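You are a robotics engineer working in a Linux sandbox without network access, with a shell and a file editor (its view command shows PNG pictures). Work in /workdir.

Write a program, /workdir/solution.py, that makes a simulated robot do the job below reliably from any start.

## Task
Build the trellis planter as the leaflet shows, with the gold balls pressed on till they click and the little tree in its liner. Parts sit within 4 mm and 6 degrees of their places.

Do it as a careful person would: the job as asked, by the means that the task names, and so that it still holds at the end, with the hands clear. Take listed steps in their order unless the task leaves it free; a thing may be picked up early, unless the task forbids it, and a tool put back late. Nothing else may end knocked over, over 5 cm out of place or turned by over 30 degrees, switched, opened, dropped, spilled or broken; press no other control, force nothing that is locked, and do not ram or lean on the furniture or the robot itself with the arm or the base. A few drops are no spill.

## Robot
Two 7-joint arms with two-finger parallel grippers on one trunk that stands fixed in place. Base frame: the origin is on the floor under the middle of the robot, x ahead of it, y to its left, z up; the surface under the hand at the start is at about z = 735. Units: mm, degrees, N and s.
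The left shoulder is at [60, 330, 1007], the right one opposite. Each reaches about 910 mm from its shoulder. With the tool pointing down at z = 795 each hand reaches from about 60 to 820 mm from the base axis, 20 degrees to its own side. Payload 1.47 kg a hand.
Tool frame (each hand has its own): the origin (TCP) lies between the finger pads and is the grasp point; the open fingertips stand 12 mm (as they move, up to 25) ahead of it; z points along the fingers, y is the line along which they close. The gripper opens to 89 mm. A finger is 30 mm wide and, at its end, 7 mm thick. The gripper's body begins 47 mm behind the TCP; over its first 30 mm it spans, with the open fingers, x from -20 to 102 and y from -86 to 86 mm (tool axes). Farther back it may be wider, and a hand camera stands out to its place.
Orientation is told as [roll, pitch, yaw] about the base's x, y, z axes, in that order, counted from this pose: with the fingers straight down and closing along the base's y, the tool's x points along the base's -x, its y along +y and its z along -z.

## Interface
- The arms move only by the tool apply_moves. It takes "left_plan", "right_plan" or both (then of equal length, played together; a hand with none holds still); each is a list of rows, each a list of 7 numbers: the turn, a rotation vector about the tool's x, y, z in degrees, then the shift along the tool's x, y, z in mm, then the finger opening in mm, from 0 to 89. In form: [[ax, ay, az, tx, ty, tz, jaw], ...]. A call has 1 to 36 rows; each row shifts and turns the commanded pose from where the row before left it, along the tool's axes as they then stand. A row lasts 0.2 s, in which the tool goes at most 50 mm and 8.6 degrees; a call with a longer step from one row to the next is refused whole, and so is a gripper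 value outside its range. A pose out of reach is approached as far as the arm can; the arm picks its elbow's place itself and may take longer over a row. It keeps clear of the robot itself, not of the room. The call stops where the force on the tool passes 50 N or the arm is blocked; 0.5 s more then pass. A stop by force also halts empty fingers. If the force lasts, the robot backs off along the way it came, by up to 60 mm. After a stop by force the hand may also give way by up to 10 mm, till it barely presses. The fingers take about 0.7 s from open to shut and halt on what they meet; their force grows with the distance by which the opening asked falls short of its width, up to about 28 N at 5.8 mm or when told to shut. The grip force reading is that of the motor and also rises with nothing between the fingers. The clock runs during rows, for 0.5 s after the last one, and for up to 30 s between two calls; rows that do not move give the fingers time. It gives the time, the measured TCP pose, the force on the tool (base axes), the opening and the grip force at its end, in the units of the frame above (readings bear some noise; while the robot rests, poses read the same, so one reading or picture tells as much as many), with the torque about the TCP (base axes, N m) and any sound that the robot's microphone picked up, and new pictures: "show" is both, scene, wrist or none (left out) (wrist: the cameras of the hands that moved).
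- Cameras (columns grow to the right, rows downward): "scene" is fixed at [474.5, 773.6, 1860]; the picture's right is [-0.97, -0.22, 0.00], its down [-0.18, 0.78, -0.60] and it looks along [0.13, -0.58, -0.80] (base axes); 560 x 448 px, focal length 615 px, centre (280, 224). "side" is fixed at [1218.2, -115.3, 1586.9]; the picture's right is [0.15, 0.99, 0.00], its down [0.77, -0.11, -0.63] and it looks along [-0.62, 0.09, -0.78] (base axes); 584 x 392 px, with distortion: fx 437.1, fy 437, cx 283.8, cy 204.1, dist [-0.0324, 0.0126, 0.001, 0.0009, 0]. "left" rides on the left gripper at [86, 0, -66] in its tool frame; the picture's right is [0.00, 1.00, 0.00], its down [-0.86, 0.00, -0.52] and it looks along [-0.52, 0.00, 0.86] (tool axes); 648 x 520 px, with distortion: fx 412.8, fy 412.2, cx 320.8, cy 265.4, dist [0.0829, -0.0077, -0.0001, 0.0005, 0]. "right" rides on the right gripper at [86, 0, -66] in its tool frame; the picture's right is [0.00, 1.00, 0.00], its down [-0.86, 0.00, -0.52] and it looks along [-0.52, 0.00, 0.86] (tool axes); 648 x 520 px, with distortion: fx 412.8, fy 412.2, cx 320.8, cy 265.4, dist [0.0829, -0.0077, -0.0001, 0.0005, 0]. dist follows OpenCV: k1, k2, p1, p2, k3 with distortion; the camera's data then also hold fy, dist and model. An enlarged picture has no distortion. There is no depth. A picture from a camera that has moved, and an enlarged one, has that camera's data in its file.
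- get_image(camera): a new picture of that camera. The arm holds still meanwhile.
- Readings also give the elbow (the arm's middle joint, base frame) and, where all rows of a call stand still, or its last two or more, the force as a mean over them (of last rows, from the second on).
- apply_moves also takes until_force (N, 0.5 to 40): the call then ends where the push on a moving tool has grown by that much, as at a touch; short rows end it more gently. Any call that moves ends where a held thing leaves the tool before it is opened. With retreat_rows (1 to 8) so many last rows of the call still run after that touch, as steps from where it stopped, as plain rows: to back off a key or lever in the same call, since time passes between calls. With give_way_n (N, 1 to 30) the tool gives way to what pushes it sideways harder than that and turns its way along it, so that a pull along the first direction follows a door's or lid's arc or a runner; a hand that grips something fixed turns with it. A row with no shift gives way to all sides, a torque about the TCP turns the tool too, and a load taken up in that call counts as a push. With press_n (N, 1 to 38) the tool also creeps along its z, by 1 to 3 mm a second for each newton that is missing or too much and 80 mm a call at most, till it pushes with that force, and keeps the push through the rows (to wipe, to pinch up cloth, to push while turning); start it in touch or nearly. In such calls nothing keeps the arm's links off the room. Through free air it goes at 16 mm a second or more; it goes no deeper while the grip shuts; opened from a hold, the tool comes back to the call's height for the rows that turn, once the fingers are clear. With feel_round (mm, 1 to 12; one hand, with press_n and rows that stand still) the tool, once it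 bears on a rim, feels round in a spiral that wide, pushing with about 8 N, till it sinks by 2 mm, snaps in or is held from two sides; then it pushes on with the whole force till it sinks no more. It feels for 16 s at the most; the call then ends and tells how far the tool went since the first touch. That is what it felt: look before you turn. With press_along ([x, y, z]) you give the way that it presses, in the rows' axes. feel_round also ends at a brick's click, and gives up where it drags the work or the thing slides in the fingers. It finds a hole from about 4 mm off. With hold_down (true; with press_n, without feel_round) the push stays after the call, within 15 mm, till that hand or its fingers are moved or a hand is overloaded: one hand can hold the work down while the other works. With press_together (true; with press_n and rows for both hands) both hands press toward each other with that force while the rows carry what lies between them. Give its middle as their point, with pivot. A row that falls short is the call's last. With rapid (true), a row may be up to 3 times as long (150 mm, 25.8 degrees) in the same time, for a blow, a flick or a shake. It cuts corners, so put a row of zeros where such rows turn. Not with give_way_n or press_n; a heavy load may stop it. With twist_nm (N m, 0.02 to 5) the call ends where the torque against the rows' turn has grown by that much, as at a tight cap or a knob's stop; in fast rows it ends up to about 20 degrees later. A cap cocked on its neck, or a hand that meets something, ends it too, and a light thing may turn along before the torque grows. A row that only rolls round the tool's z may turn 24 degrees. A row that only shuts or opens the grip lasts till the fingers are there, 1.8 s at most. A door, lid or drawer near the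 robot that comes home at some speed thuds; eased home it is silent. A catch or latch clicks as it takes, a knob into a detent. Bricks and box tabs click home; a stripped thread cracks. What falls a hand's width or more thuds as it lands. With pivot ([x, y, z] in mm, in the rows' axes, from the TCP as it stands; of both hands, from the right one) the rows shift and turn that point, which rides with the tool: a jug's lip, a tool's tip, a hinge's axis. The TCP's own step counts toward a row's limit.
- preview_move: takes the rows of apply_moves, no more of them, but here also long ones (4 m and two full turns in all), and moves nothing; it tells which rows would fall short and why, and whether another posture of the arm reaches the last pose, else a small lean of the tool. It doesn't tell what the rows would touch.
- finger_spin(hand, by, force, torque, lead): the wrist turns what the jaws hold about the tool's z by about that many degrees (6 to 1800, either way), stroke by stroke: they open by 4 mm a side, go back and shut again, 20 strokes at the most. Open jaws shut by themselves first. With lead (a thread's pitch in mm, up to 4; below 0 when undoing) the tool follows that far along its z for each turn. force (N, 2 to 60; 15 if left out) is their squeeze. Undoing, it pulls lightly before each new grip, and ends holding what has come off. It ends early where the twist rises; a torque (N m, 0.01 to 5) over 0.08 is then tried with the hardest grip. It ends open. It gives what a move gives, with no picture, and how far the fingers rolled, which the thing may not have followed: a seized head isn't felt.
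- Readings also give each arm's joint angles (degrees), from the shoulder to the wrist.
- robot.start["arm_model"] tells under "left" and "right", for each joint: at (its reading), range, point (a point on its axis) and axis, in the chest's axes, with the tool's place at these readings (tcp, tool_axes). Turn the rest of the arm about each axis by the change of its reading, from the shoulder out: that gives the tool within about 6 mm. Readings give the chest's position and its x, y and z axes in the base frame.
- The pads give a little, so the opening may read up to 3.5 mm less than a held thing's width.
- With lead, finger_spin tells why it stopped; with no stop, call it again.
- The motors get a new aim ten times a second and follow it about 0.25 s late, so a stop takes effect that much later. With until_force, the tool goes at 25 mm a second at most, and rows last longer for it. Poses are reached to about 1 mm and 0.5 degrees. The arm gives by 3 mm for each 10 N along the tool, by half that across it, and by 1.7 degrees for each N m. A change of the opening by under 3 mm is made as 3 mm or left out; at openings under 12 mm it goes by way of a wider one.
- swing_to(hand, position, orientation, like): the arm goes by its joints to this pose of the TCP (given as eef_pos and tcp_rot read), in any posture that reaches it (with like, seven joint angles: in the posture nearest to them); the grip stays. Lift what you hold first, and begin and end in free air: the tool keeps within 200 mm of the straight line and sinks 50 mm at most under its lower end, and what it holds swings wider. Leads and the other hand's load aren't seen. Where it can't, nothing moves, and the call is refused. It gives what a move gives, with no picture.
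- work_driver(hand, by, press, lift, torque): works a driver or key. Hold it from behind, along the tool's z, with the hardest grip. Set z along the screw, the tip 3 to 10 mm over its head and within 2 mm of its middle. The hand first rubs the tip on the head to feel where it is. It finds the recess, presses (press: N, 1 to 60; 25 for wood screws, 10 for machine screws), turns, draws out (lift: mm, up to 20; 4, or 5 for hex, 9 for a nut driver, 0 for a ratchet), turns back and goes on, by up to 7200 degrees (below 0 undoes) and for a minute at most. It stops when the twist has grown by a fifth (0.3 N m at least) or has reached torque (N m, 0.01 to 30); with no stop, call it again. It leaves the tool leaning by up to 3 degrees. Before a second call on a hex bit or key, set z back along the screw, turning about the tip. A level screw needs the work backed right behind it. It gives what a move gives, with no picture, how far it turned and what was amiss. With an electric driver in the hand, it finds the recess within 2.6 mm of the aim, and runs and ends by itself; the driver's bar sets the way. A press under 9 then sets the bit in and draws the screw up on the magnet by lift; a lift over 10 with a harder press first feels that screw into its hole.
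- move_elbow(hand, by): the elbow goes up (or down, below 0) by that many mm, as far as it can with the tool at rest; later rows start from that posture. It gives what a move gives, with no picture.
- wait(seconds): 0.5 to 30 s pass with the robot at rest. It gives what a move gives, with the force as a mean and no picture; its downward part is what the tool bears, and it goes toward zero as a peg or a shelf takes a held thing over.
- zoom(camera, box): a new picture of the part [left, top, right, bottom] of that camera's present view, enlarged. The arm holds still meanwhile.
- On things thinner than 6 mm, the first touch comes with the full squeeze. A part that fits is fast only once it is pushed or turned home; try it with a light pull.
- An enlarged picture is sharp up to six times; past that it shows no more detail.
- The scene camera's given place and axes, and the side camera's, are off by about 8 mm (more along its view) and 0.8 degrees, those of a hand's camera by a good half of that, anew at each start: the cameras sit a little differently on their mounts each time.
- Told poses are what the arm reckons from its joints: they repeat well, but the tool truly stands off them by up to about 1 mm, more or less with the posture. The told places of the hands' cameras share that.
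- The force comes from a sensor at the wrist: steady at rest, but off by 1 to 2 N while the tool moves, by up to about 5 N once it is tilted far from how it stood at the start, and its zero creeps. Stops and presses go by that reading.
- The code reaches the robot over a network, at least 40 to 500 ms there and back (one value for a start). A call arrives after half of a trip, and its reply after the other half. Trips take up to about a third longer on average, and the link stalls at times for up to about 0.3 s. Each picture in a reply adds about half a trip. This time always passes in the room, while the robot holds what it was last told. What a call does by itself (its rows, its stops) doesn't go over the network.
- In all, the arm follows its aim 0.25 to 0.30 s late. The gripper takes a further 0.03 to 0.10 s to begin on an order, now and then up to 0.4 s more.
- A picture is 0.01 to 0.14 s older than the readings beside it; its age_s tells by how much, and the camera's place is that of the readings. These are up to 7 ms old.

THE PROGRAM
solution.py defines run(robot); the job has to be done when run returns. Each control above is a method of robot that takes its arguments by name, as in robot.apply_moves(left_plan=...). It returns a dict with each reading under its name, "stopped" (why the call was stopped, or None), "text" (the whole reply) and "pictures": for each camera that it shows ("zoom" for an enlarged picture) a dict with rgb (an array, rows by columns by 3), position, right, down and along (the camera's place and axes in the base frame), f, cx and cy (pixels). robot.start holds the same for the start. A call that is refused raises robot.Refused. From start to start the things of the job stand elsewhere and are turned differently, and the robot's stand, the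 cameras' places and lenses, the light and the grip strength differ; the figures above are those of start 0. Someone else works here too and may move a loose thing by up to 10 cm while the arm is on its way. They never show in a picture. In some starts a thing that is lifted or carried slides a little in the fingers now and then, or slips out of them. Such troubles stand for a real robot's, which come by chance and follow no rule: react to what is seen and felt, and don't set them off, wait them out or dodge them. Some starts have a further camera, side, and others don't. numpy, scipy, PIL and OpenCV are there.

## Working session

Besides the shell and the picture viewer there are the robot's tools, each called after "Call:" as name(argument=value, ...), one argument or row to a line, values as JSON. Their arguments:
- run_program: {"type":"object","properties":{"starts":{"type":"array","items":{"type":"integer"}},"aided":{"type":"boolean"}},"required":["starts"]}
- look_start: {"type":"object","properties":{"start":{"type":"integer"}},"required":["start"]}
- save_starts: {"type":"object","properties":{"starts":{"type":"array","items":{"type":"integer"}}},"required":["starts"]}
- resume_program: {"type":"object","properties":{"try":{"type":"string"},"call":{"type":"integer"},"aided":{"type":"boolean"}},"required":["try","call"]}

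Start 0 reads:
time_s: 0.0
left_eef_pos: [444.7, 127.3, 1036.3]
left_tcp_rot: [0.0, 0.0, 0.0]
left_contact_force: [0.0, 0.0, 0.0]
left_ft_torque: [0.0, 0.0, 0.0]
left_width: 88.7
left_finger_force: 0.1
left_joint angles: [40.8, -8.7, -12.1, 114.8, -1.9, 73.8, -150.6]
left_elbow: [72.0, 333.9, 1303.9]
right_eef_pos: [539.1, -247.8, 1003.4]
right_tcp_rot: [0.0, 0.0, 0.0]
right_contact_force: [0.0, 0.0, 0.0]
right_ft_torque: [0.0, 0.0, 0.0]
right_width: 88.7
right_finger_force: 0.0
right_joint angles: [-69.2, 27.9, 92.7, 107.3, -28.8, 75.9, -148.5]
right_elbow: [157.0, -436.9, 1267.0]
chest position: [-0.1, 0.2, 1007.3]
chest axes: [[1.0, 0.0, 0.0], [0.0, 1.0, 0.0], [0.0, 0.0, 1.0]]
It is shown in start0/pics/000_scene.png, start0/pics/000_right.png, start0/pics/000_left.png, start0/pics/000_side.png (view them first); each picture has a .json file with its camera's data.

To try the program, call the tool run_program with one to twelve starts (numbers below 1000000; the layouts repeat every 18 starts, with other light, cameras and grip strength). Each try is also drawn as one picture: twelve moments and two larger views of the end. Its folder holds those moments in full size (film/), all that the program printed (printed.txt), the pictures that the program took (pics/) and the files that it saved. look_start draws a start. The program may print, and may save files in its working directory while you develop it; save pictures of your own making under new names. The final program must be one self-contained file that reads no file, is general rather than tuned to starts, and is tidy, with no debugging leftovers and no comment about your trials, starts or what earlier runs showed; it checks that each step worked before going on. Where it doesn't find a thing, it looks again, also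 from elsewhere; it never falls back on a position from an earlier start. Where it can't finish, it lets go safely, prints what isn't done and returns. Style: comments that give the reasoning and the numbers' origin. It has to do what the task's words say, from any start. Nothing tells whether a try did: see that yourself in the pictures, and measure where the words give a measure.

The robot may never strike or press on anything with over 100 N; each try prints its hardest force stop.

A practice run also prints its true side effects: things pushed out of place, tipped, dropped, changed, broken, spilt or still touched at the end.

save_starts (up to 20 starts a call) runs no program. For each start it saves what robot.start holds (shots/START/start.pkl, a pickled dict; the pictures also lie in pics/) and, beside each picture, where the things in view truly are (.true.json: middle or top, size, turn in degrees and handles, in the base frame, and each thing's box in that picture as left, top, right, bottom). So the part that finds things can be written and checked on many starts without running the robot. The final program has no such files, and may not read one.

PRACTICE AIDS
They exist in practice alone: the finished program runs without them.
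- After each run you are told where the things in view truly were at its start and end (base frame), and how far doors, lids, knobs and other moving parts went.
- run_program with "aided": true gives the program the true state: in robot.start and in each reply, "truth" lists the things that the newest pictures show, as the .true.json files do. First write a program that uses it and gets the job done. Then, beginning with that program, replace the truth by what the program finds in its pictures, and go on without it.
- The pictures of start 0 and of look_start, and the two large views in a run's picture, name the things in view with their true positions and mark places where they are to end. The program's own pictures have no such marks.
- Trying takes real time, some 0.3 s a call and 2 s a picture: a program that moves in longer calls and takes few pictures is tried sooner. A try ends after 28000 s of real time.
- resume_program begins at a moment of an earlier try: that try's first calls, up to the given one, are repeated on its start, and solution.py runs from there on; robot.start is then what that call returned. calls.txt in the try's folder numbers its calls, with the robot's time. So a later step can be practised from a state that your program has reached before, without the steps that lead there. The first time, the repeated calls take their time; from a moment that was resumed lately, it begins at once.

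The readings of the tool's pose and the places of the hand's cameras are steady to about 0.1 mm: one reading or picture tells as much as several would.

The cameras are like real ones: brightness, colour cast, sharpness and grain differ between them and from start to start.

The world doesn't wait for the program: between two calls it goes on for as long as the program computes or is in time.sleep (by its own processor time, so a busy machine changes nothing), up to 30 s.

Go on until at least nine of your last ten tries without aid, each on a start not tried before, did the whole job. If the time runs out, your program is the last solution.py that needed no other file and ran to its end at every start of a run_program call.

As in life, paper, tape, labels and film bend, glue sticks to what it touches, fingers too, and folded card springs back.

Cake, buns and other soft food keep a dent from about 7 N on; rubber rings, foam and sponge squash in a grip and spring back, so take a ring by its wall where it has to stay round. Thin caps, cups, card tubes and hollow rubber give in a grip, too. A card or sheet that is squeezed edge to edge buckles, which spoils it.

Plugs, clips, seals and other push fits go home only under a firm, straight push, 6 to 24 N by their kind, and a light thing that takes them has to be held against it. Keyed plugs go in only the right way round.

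```bash
cd /workdir; ls -laR . | head -50; cat start0/pics/*.json; nproc; free -g; python3 -c "import cv2, scipy, numpy; print(cv2.__version__, scipy.__version__, numpy.__version__)"
```

```text
.:
total 16
drwxr-xr-x  4 agent agent 4096 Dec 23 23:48 .
drwxr-xr-x 22 root  root  4096 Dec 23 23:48 ..
drwxr-xr-x  2 agent agent 4096 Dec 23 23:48 pics
drwxr-xr-x  3 agent agent 4096 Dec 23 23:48 start0

./pics:
total 8
drwxr-xr-x 2 agent agent 4096 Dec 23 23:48 .
drwxr-xr-x 4 agent agent 4096 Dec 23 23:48 ..

./start0:
total 12
drwxr-xr-x 3 agent agent 4096 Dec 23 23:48 .
drwxr-xr-x 4 agent agent 4096 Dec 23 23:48 ..
drwxr-xr-x 2 agent agent 4096 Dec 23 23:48 pics

./start0/pics:
total 1516
drwxr-xr-x 2 agent agent   4096 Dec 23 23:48 .
drwxr-xr-x 3 agent agent   4096 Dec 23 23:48 ..
-rw-r--r-- 1 agent agent    272 Jan  1  1970 000_left.json
-rw-r--r-- 1 agent agent 415997 Jan  1  1970 000_left.png
-rw-r--r-- 1 agent agent    271 Jan  1  1970 000_right.json
-rw-r--r-- 1 agent agent 364783 Jan  1  1970 000_right.png
-rw-r--r-- 1 agent agent    190 Jan  1  1970 000_scene.json
-rw-r--r-- 1 agent agent 382929 Jan  1  1970 000_scene.png
-rw-r--r-- 1 agent agent    273 Jan  1  1970 000_side.json
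-rw-r--r-- 1 agent agent 353562 Jan  1  1970 000_side.png
{"position": [358.4, 129.1, 1102.5], "right": [-0.0007, 1.0, 0.0017], "down": [0.8562, -0.0003, 0.5167], "along": [0.5167, 0.0018, -0.8562], "f": 412.8, "cx": 320.8, "cy": 265.4, "fy": 412.2, "dist": [0.0829, -0.0077, -0.0001, 0.0005, 0], "model": "radial", "age_s": 0.04}{"position": [453.8, -247.9, 1070.0], "right": [-0.0002, 1.0, 0.0014], "down": [0.8554, -0.0005, 0.518], "along": [0.518, 0.0013, -0.8554], "f": 412.8, "cx": 320.8, "cy": 265.4, "fy": 412.2, "dist": [0.0829, -0.0077, -0.0001, 0.0005, 0], "model": "radial", "age_s": 0.02}{"position": [474.5, 773.6, 1860.0], "right": [-0.9748, -0.2232, 0.0], "down": [-0.1786, 0.7798, -0.6], "along": [0.1339, -0.5849, -0.8], "f": 615.4, "cx": 280.0, "cy": 224.0, "age_s": 0.11}{"position": [1218.2, -115.3, 1586.9], "right": [0.1476, 0.989, 0.0], "down": [0.7691, -0.1148, -0.6288], "along": [-0.6219, 0.0928, -0.7776], "f": 437.1, "cx": 283.8, "cy": 204.1, "fy": 437.0, "dist": [-0.0324, 0.0126, 0.001, 0.0009, 0], "model": "radial", "age_s": 0.109}2
               total        used        free      shared  buff/cache   available
Mem:               3           0           3           0           0           3
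Swap:              0           0           0
4.12.0 1.16.1 2.3.5
```

View /workdir/start0/pics/000_scene.png

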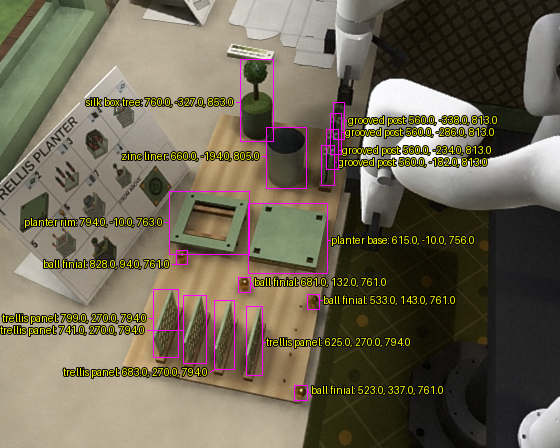

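View /workdir/start0/pics/000_right.png

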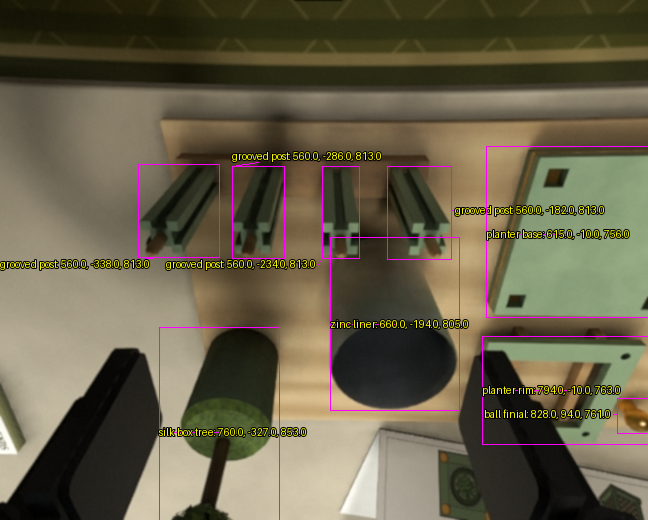

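View /workdir/start0/pics/000_left.png

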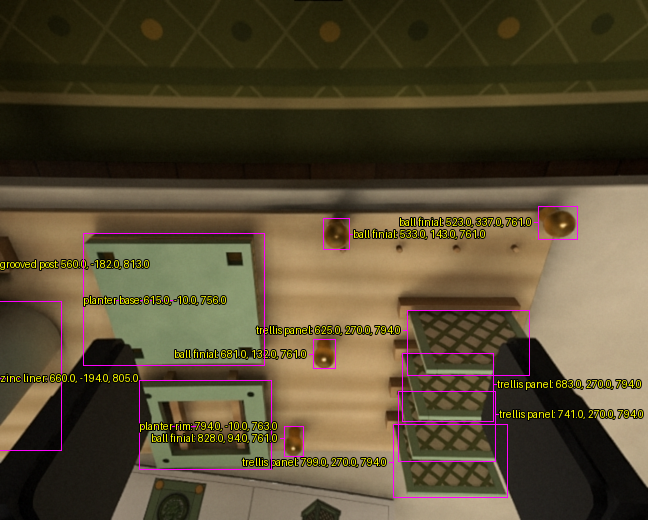

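View /workdir/start0/pics/000_side.png

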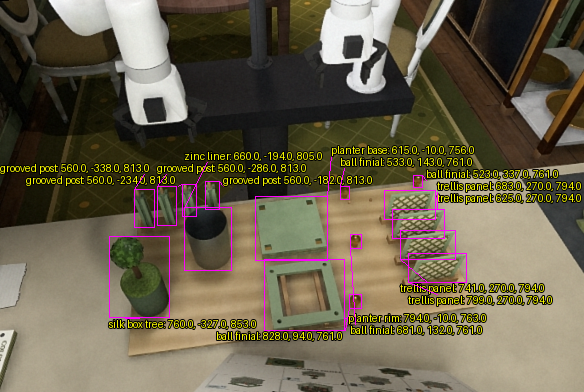

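Call:
save_starts(
  starts=[0,1,2,3,4,5,6,7,8,9,10,11,12,13,14,15,16,17],
)

```text
shots/0: start.pkl, pics/000_scene.true.json, pics/000_right.true.json, pics/000_left.true.json, pics/000_side.true.json
shots/1: start.pkl, pics/000_scene.true.json, pics/000_right.true.json, pics/000_left.true.json, pics/000_side.true.json
shots/2: start.pkl, pics/000_scene.true.json, pics/000_right.true.json, pics/000_left.true.json, pics/000_side.true.json
shots/3: start.pkl, pics/000_scene.true.json, pics/000_right.true.json, pics/000_left.true.json, pics/000_side.true.json
shots/4: start.pkl, pics/000_scene.true.json, pics/000_right.true.json, pics/000_left.true.json, pics/000_side.true.json
shots/5: start.pkl, pics/000_scene.true.json, pics/000_right.true.json, pics/000_left.true.json, pics/000_side.true.json
shots/6: start.pkl, pics/000_scene.true.json, pics/000_right.true.json, pics/000_left.true.json, pics/000_side.true.json
shots/7: start.pkl, pics/000_scene.true.json, pics/000_right.true.json, pics/000_left.true.json, pics/000_side.true.json
shots/8: start.pkl, pics/000_scene.true.json, pics/000_right.true.json, pics/000_left.true.json, pics/000_side.true.json
shots/9: start.pkl, pics/000_scene.true.json, pics/000_right.true.json, pics/000_left.true.json, pics/000_side.true.json
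shots/10: start.pkl, pics/000_scene.true.json, pics/000_right.true.json, pics/000_left.true.json, pics/000_side.true.json
shots/11: start.pkl, pics/000_scene.true.json, pics/000_right.true.json, pics/000_left.true.json, pics/000_side.true.json
shots/12: start.pkl, pics/000_scene.true.json, pics/000_right.true.json, pics/000_left.true.json, pics/000_side.true.json
shots/13: start.pkl, pics/000_scene.true.json, pics/000_right.true.json, pics/000_left.true.json, pics/000_side.true.json
shots/14: start.pkl, pics/000_scene.true.json, pics/000_right.true.json, pics/000_left.true.json, pics/000_side.true.json
shots/15: start.pkl, pics/000_scene.true.json, pics/000_right.true.json, pics/000_left.true.json, pics/000_side.true.json
shots/16: start.pkl, pics/000_scene.true.json, pics/000_right.true.json, pics/000_left.true.json, pics/000_side.true.json
shots/17: start.pkl, pics/000_scene.true.json, pics/000_right.true.json, pics/000_left.true.json, pics/000_side.true.json
```

```bash
cd /workdir; ls -R shots/0; cat shots/0/pics/000_scene.true.json; echo; python3 -c "
import pickle
s=pickle.load(open('shots/0/start.pkl','rb'))
for k,v in s.items():
    if k=='pictures':
        for c,p in v.items(): print(c,{a:(b if a!='rgb' else b.shape) for a,b in p.items()})
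    else: print(k,repr(v))
"
```

```text
shots/0:
pics
start.pkl

shots/0/pics:
000_left.json
000_left.png
000_left.true.json
000_right.json
000_right.png
000_right.true.json
000_scene.json
000_scene.png
000_scene.true.json
000_side.json
000_side.png
000_side.true.json
{"time_s": 0.0, "things": [{"name": "grooved post", "centre": [560.0, -182.0, 813.0], "size": [21.0, 21.0, 136.0], "yaw": -90.0, "tilt": 0, "foot_top_z": [745.0, 881.0], "box": [321, 145, 334, 185]}, {"name": "grooved post", "centre": [560.0, -234.0, 813.0], "size": [21.0, 21.0, 136.0], "yaw": -90.0, "tilt": 0, "foot_top_z": [745.0, 881.0], "box": [326, 129, 338, 169]}, {"name": "grooved post", "centre": [560.0, -286.0, 813.0], "size": [21.0, 21.0, 136.0], "yaw": -90.0, "tilt": 0, "foot_top_z": [745.0, 881.0], "box": [330, 113, 341, 154]}, {"name": "grooved post", "centre": [560.0, -338.0, 813.0], "size": [21.0, 21.0, 136.0], "yaw": -90.0, "tilt": 0, "foot_top_z": [745.0, 881.0], "box": [333, 102, 344, 139]}, {"name": "trellis panel", "centre": [625.0, 270.0, 794.0], "size": [102.0, 5.0, 98.0], "yaw": -90.0, "tilt": 0, "foot_top_z": [745.0, 843.0], "box": [246, 306, 262, 375]}, {"name": "trellis panel", "centre": [683.0, 270.0, 794.0], "size": [102.0, 5.0, 98.0], "yaw": -90.0, "tilt": 0, "foot_top_z": [745.0, 843.0], "box": [214, 300, 234, 369]}, {"name": "trellis panel", "centre": [741.0, 270.0, 794.0], "size": [102.0, 5.0, 98.0], "yaw": -90.0, "tilt": 0, "foot_top_z": [745.0, 843.0], "box": [183, 295, 206, 363]}, {"name": "trellis panel", "centre": [799.0, 270.0, 794.0], "size": [102.0, 5.0, 98.0], "yaw": -90.0, "tilt": 0, "foot_top_z": [745.0, 843.0], "box": [153, 289, 178, 357]}, {"name": "planter rim", "centre": [794.0, -10.0, 763.0], "size": [144.0, 144.0, 9.0], "yaw": -90.0, "tilt": 0, "foot_top_z":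 [759.0, 768.0], "box": [169, 191, 249, 254]}, {"name": "zinc liner", "centre": [660.0, -194.0, 805.0], "size": [90.0, 87.0, 120.0], "yaw": 127.0, "tilt": 0, "foot_top_z": [745.0, 865.0], "box": [266, 127, 306, 188]}, {"name": "silk box tree", "centre": [760.0, -327.0, 853.0], "size": [78.0, 78.0, 216.0], "yaw": -78.0, "tilt": 0, "foot_top_z": [745.0, 961.0], "box": [240, 59, 273, 141]}, {"name": "ball finial", "centre": [523.0, 337.0, 761.0], "size": [24.0, 24.0, 33.0], "yaw": -166.0, "tilt": 0, "foot_top_z": [745.0, 778.0], "box": [294, 385, 307, 400]}, {"name": "ball finial", "centre": [533.0, 143.0, 761.0], "size": [24.0, 24.0, 33.0], "yaw": 107.0, "tilt": 0, "foot_top_z": [745.0, 778.0], "box": [307, 294, 319, 309]}, {"name": "ball finial", "centre": [681.0, 132.0, 761.0], "size": [24.0, 24.0, 33.0], "yaw": -64.0, "tilt": 0, "foot_top_z": [745.0, 778.0], "box": [238, 277, 250, 292]}, {"name": "ball finial", "centre": [828.0, 94.0, 761.0], "size": [24.0, 24.0, 33.0], "yaw": -58.0, "tilt": 0, "foot_top_z": [745.0, 778.0], "box": [176, 250, 187, 264]}, {"name": "planter base", "centre": [615.0, -10.0, 756.0], "size": [148.0, 148.0, 22.0], "yaw": -90.0, "tilt": 0, "foot_top_z": [745.0, 767.0], "box": [248, 203, 327, 273]}]}
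stopped None
text 'time_s: 0.0\nleft_eef_pos: [444.7, 127.3, 1036.3]\nleft_tcp_rot: [0.0, 0.0, 0.0]\nleft_contact_force: [0.0, 0.0, 0.0]\nleft_ft_torque: [0.0, 0.0, 0.0]\nleft_width: 88.7\nleft_finger_force: 0.1\nleft_joint angles: [40.8, -8.7, -12.1, 114.8, -1.9, 73.8, -150.6]\nleft_elbow: [72.0, 333.9, 1303.9]\nright_eef_pos: [539.1, -247.8, 1003.4]\nright_tcp_rot: [0.0, 0.0, 0.0]\nright_contact_force: [0.0, 0.0, 0.0]\nright_ft_torque: [0.0, 0.0, 0.0]\nright_width: 88.7\nright_finger_force: 0.0\nright_joint angles: [-69.2, 27.9, 92.7, 107.3, -28.8, 75.9, -148.5]\nright_elbow: [157.0, -436.9, 1267.0]\nchest position: [-0.1, 0.2, 1007.3]\nchest axes: [[1.0, 0.0, 0.0], [0.0, 1.0, 0.0], [0.0, 0.0, 1.0]]'
time_s 0.0
left_eef_pos [444.7, 127.3, 1036.3]
left_tcp_rot [0.0, 0.0, 0.0]
left_contact_force [0.0, 0.0, 0.0]
left_ft_torque [0.0, 0.0, 0.0]
left_width 88.7
left_finger_force 0.1
left_joint angles [40.8, -8.7, -12.1, 114.8, -1.9, 73.8, -150.6]
left_elbow [72.0, 333.9, 1303.9]
right_eef_pos [539.1, -247.8, 1003.4]
right_tcp_rot [0.0, 0.0, 0.0]
right_contact_force [0.0, 0.0, 0.0]
right_ft_torque [0.0, 0.0, 0.0]
right_width 88.7
right_finger_force 0.0
right_joint angles [-69.2, 27.9, 92.7, 107.3, -28.8, 75.9, -148.5]
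right_elbow [157.0, -436.9, 1267.0]
chest position [-0.1, 0.2, 1007.3]
chest axes [[1.0, 0.0, 0.0], [0.0, 1.0, 0.0], [0.0, 0.0, 1.0]]
scene {'position': array([ 474.5,  773.6, 1860. ]), 'right': array([-0.9748, -0.2232,  0.    ]), 'down': array([-0.1786,  0.7798, -0.6   ]), 'along': array([ 0.1339, -0.5849, -0.8   ]), 'f': 615.4, 'cx': 280.0, 'cy': 224.0, 'age_s': 0.11, 'rgb': (448, 560, 3)}
right {'position': array([ 453.8, -247.9, 1070. ]), 'right': array([-2.0e-04,  1.0e+00,  1.4e-03]), 'down': array([ 8.554e-01, -5.000e-04,  5.180e-01]), 'along': array([ 0.518 ,  0.0013, -0.8554]), 'f': 412.8, 'cx': 320.8, 'cy': 265.4, 'fy': 412.2, 'dist': array([ 0.0829, -0.0077, -0.0001,  0.0005,  0.    ]), 'model': 'radial', 'age_s': 0.02, 'rgb': (520, 648, 3)}
left {'position': array([ 358.4,  129.1, 1102.5]), 'right': array([-7.0e-04,  1.0e+00,  1.7e-03]), 'down': array([ 8.562e-01, -3.000e-04,  5.167e-01]), 'along': array([ 0.5167,  0.0018, -0.8562]), 'f': 412.8, 'cx': 320.8, 'cy': 265.4, 'fy': 412.2, 'dist': array([ 0.0829, -0.0077, -0.0001,  0.0005,  0.    ]), 'model': 'radial', 'age_s': 0.04, 'rgb': (520, 648, 3)}
side {'position': array([1218.2, -115.3, 1586.9]), 'right': array([0.1476, 0.989 , 0.    ]), 'down': array([ 0.7691, -0.1148, -0.6288]), 'along': array([-0.6219,  0.0928, -0.7776]), 'f': 437.1, 'cx': 283.8, 'cy': 204.1, 'fy': 437.0, 'dist': array([-0.0324,  0.0126,  0.001 ,  0.0009,  0.    ]), 'model': 'radial', 'age_s': 0.109, 'rgb': (392, 584, 3)}
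arm_model {'left': {'at': [40.77, -8.73, -12.07, 114.76, -1.9, 73.83, -150.65], 'range': [[-175.0, 175.0], [-116.0, 118.0], [-175.0, 175.0], [-3.0, 181.0], [-175.0, 175.0], [-95.0, 178.0], [-175.0, 175.0]], 'point': [[60.0, 330.0, 0.0], [60.0, 330.0, 0.0], [26.3, 359.0, 289.6], [71.9, 334.2, 297.4], [378.7, 164.6, 276.1], [378.7, 164.6, 276.1], [444.8, 127.4, 179.0]], 'axis': [[0.0, 0.0, -1.0], [0.653, 0.7574, 0.0], [0.1149, -0.0991, -0.9884], [0.482, 0.8756, -0.0317], [-0.8369, 0.4708, 0.2793], [0.4903, 0.8715, 0.0002], [0.0007, -0.0006, 1.0]], 'slides': [False, False, False, False, False, False, False], 'tcp': [444.7, 127.5, 29.2], 'tool_axes': [[-1.0, 0.0002, 0.0007], [0.0002, 1.0, 0.0006], [-0.0007, 0.0006, -1.0]]}, 'right': {'at': [-69.18, 27.9, 92.7, 107.32, -28.81, 75.95, -148.51], 'range': [[-175.0, 175.0], [-116.0, 118.0], [-175.0, 175.0], [-3.0, 181.0], [-175.0, 175.0], [-95.0, 178.0], [-175.0, 175.0]], 'point': [[60.0, -330.0, 0.0], [60.0, -330.0, 0.0], [108.7, -458.1, 258.9], [157.0, -437.5, 260.1], [474.0, -287.3, 243.1], [474.0, -287.3, 243.1], [538.9, -247.6, 146.2]], 'axis': [[0.0, 0.0, 1.0], [0.9347, 0.3554, 0.0], [0.1663, -0.4374, 0.8838], [-0.3578, 0.8084, 0.4674], [0.8277, 0.5063, -0.2421], [-0.5219, 0.853, -0.0003], [0.0008, 0.0002, -1.0]], 'slides': [False, False, False, False, False, False, False], 'tcp': [539.0, -247.6, -3.6], 'tool_axes': [[-1.0, 0.0005, -0.0008], [0.0005, 1.0, 0.0002], [0.0008, 0.0002, -1.0]]}}
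```

```bash
cd /workdir; mkdir -p dev; cat > dev/summ.py <<'E'
import json,pickle,glob
for s in range(18):
    th={}
    for f in sorted(glob.glob(f'shots/{s}/pics/*.true.json')):
        for t in json.load(open(f))['things']:
            th[(t['name'],tuple(t['centre']))]=t
    st=pickle.load(open(f'shots/{s}/start.pkl','rb'))
    print('---',s,st['left_eef_pos'],st['right_eef_pos'],st['chest position'],st['scene']['position'],'side' in st)
    for k in sorted(th):
        t=th[k]; print('  ',t['name'],t['centre'],t['size'],t['yaw'],t['foot_top_z'], {a:b for a,b in t.items() if a not in('name','centre','size','yaw','foot_top_z','box','tilt')} or '')
E
python3 dev/summ.py | head -110
python3 -c "
from PIL import Image
for part in range(2):
  W=Image.new('RGB',(560*3,448*3))
  for i in range(9):
    im=Image.open(f'shots/{part*9+i}/pics/000_scene.png'); print(im.size)
    W.paste(im,((i%3)*560,(i//3)*448))
  W.save(f'dev/scenes{part}.png')
"
```

```text
(560, 448)
(560, 448)
(560, 448)
(560, 448)
(560, 448)
(560, 448)
(560, 448)
(560, 448)
(560, 448)
(560, 448)
(560, 448)
(560, 448)
(560, 448)
(560, 448)
(560, 448)
(560, 448)
(560, 448)
(560, 448)Traceback (most recent call last):
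  File "/workdir/dev/summ.py", line 8, in <module>
    print('---',s,st['left_eef_pos'],st['right_eef_pos'],st['chest position'],st['scene']['position'],'side' in st)
                                                                              ~~^^^^^^^^^
KeyError: 'scene'
```

View /workdir/dev/scenes0.png

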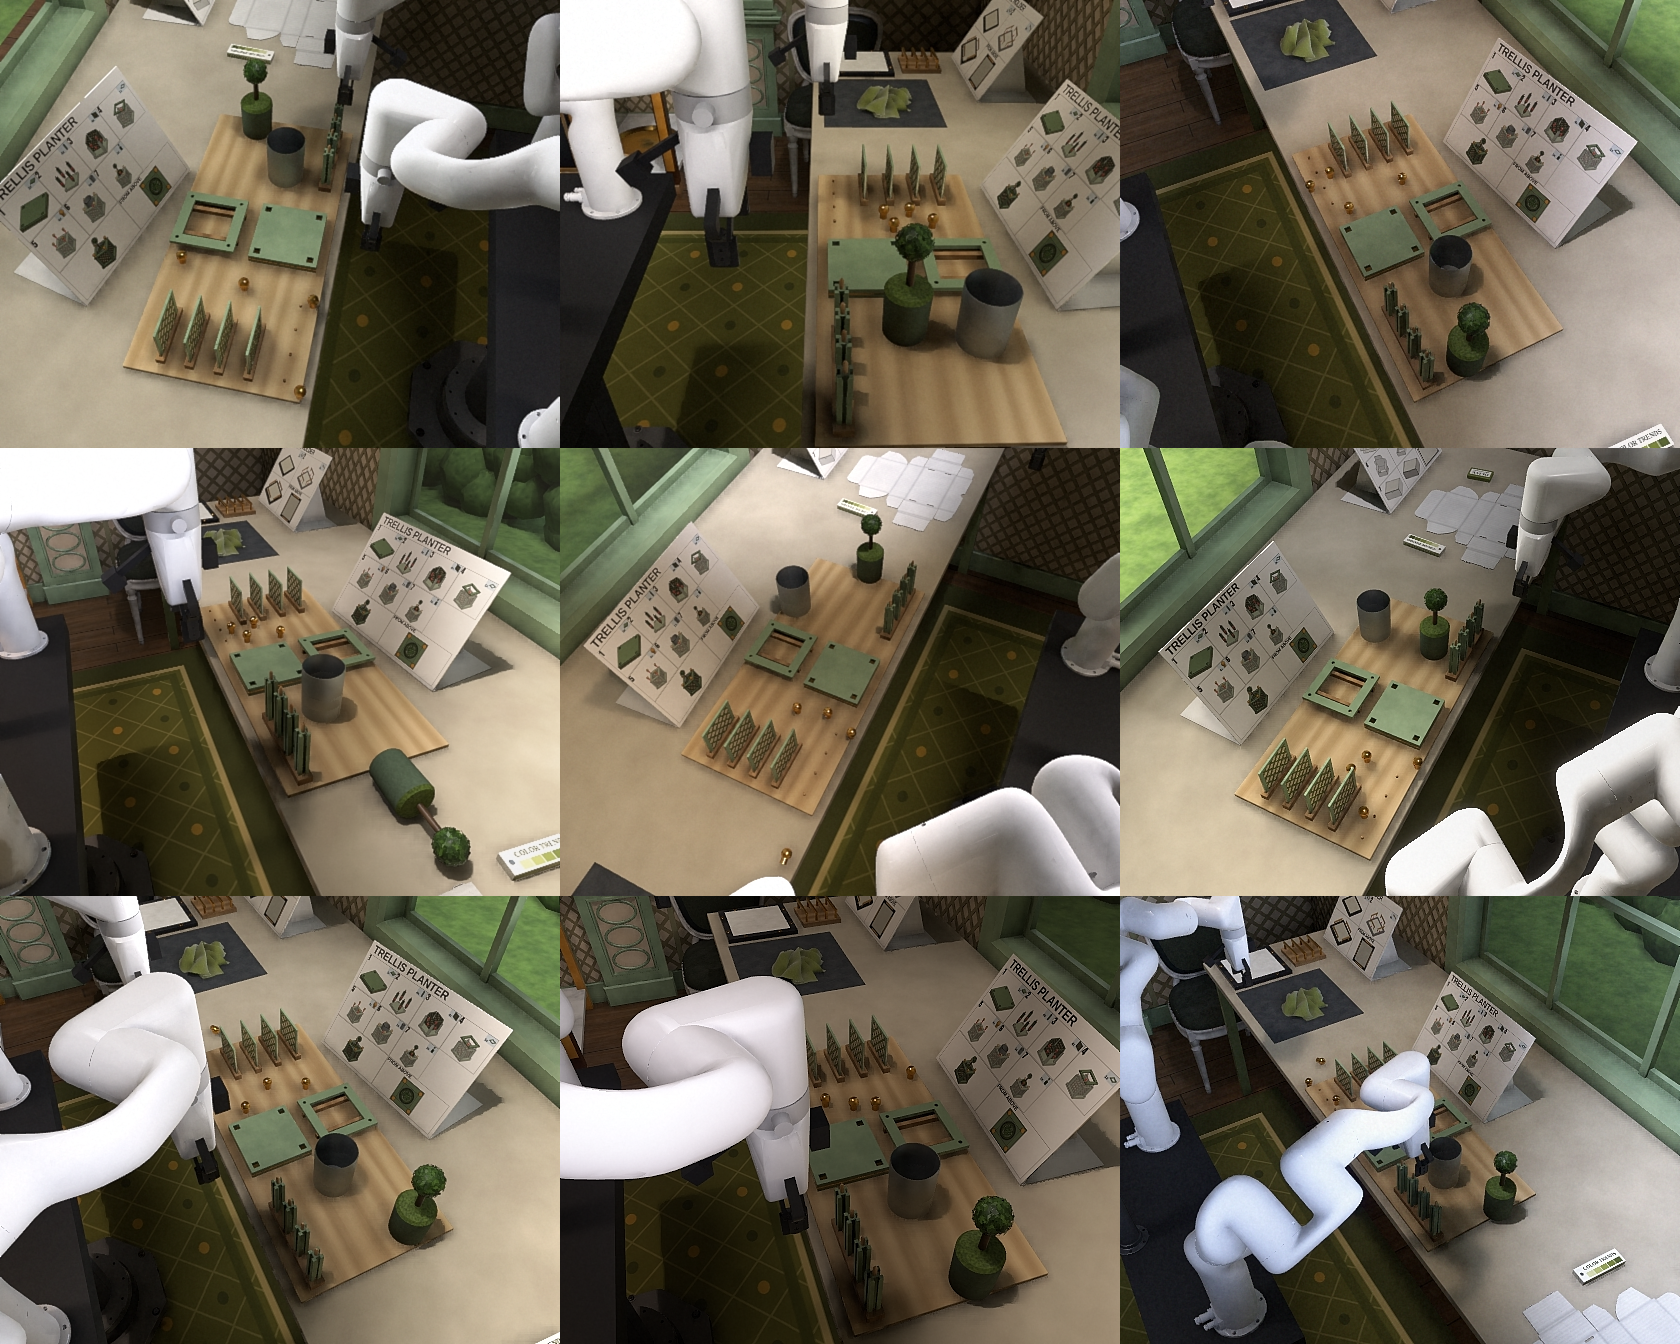

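View /workdir/dev/scenes1.png

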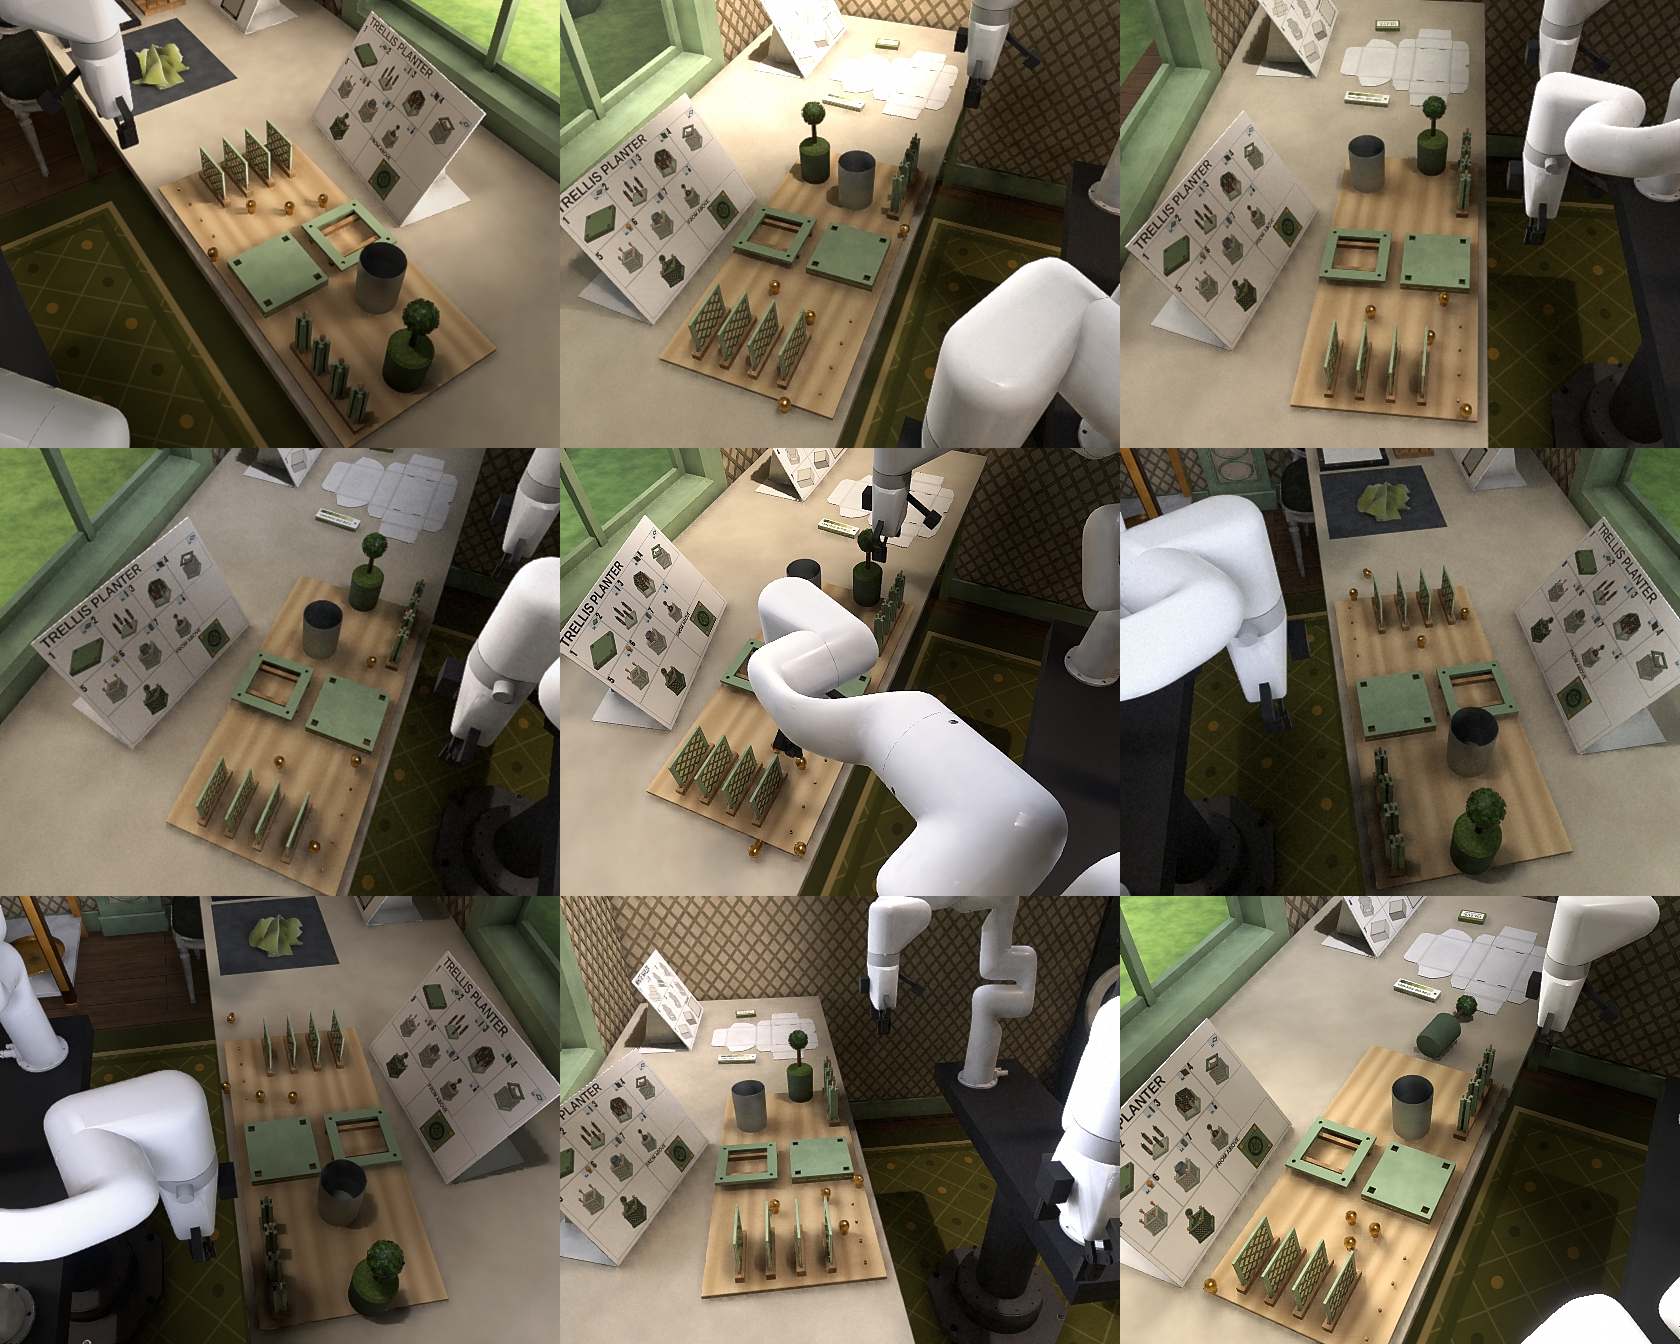

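```bash
cd /workdir; sed -i "s/st\['scene'\]\['position'\],'side' in st/st['pictures']['scene']['position'],'side' in st['pictures']/" dev/summ.py; sed -i "s/,t\['foot_top_z'\], {/,t['tilt'],t['foot_top_z'], {/" dev/summ.py; python3 dev/summ.py | awk '/grooved post/{p++; if(p%4!=1) next} /trellis panel/{q++; if(q%4!=1) next} {print}' | sed 's/\.0//g'
```

```text
--- 0 [444.7, 127.3, 1036.3] [539.1, -247.8, 1003.4] [-0.1, 0.2, 1007.3] [ 474.5  773.6 1860. ] True
   ball finial [523, 337, 761] [24, 24, 33] -166 0 [745, 778] 
   ball finial [533, 143, 761] [24, 24, 33] 107 0 [745, 778] 
   ball finial [681, 132, 761] [24, 24, 33] -64 0 [745, 778] 
   ball finial [828, 94, 761] [24, 24, 33] -58 0 [745, 778] 
   grooved post [560, -338, 813] [21, 21, 136] -90 0 [745, 881] 
   planter base [615, -10, 756] [148, 148, 22] -90 0 [745, 767] 
   planter rim [794, -10, 763] [144, 144, 9] -90 0 [759, 768] 
   silk box tree [760, -327, 853] [78, 78, 216] -78 0 [745, 961] 
   trellis panel [625, 270, 794] [102, 5, 98] -90 0 [745, 843] 
   zinc liner [660, -194, 805] [90, 87, 120] 127 0 [745, 865] 
--- 1 [539.6, 306.1, 1001.6] [425.1, -182.5, 1047.3] [-0, -0.1, 1007] [ 537.  -687.1 1423. ] True
   ball finial [663, 266, 761] [24, 24, 33] 67 0 [745, 778] 
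   ball finial [680, 218, 761] [24, 24, 33] -133 0 [745, 778] 
   ball finial [720, 273, 761] [24, 24, 33] 69 0 [745, 778] 
   ball finial [764, 231, 761] [24, 24, 33] -62 0 [745, 778] 
   grooved post [560, -238, 813] [21, 21, 136] -90 0 [745, 881] 
   planter base [615, 90, 756] [148, 148, 22] -90 0 [745, 767] 
   planter rim [794, 90, 763] [144, 144, 9] -90 0 [759, 768] 
   silk box tree [667, -64, 853] [78, 78, 216] 108 0 [745, 961] 
   trellis panel [625, 370, 794] [102, 5, 98] -90 0 [745, 843] 
   zinc liner [792, -85, 805] [90, 87, 120] -47 0 [745, 865] 
--- 2 [455, 662.3, 1053.9] [338.9, -617.7, 1090.9] [-0.1, -0.1, 1006.9] [ 351.4 -671.6 1821.9] True
   ball finial [525, 213, 761] [24, 24, 33] -23 0 [745, 778] 
   ball finial [584, 233, 761] [24, 24, 33] 77 0 [745, 778] 
   ball finial [585, 109, 761] [24, 24, 33] -64 0 [745, 778] 
   ball finial [739, 135, 761] [24, 24, 33] -34 0 [745, 778] 
   grooved post [560, -338, 813] [21, 21, 136] -90 0 [745, 881] 
   planter rim [794, -10, 763] [144, 144, 9] -90 0 [759, 768] Traceback (most recent call last):
  File "/workdir/dev/summ.py", line 10, in <module>
    t=th[k]; print('  ',t['name'],t['centre'],t['size'],t['yaw'],t['tilt'],t['foot_top_z'], {a:b for a,b in t.items() if a not in('name','centre','size','yaw','foot_top_z','box','tilt')} or '')
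                                              ~^^^^^^^^
KeyError: 'size'
```

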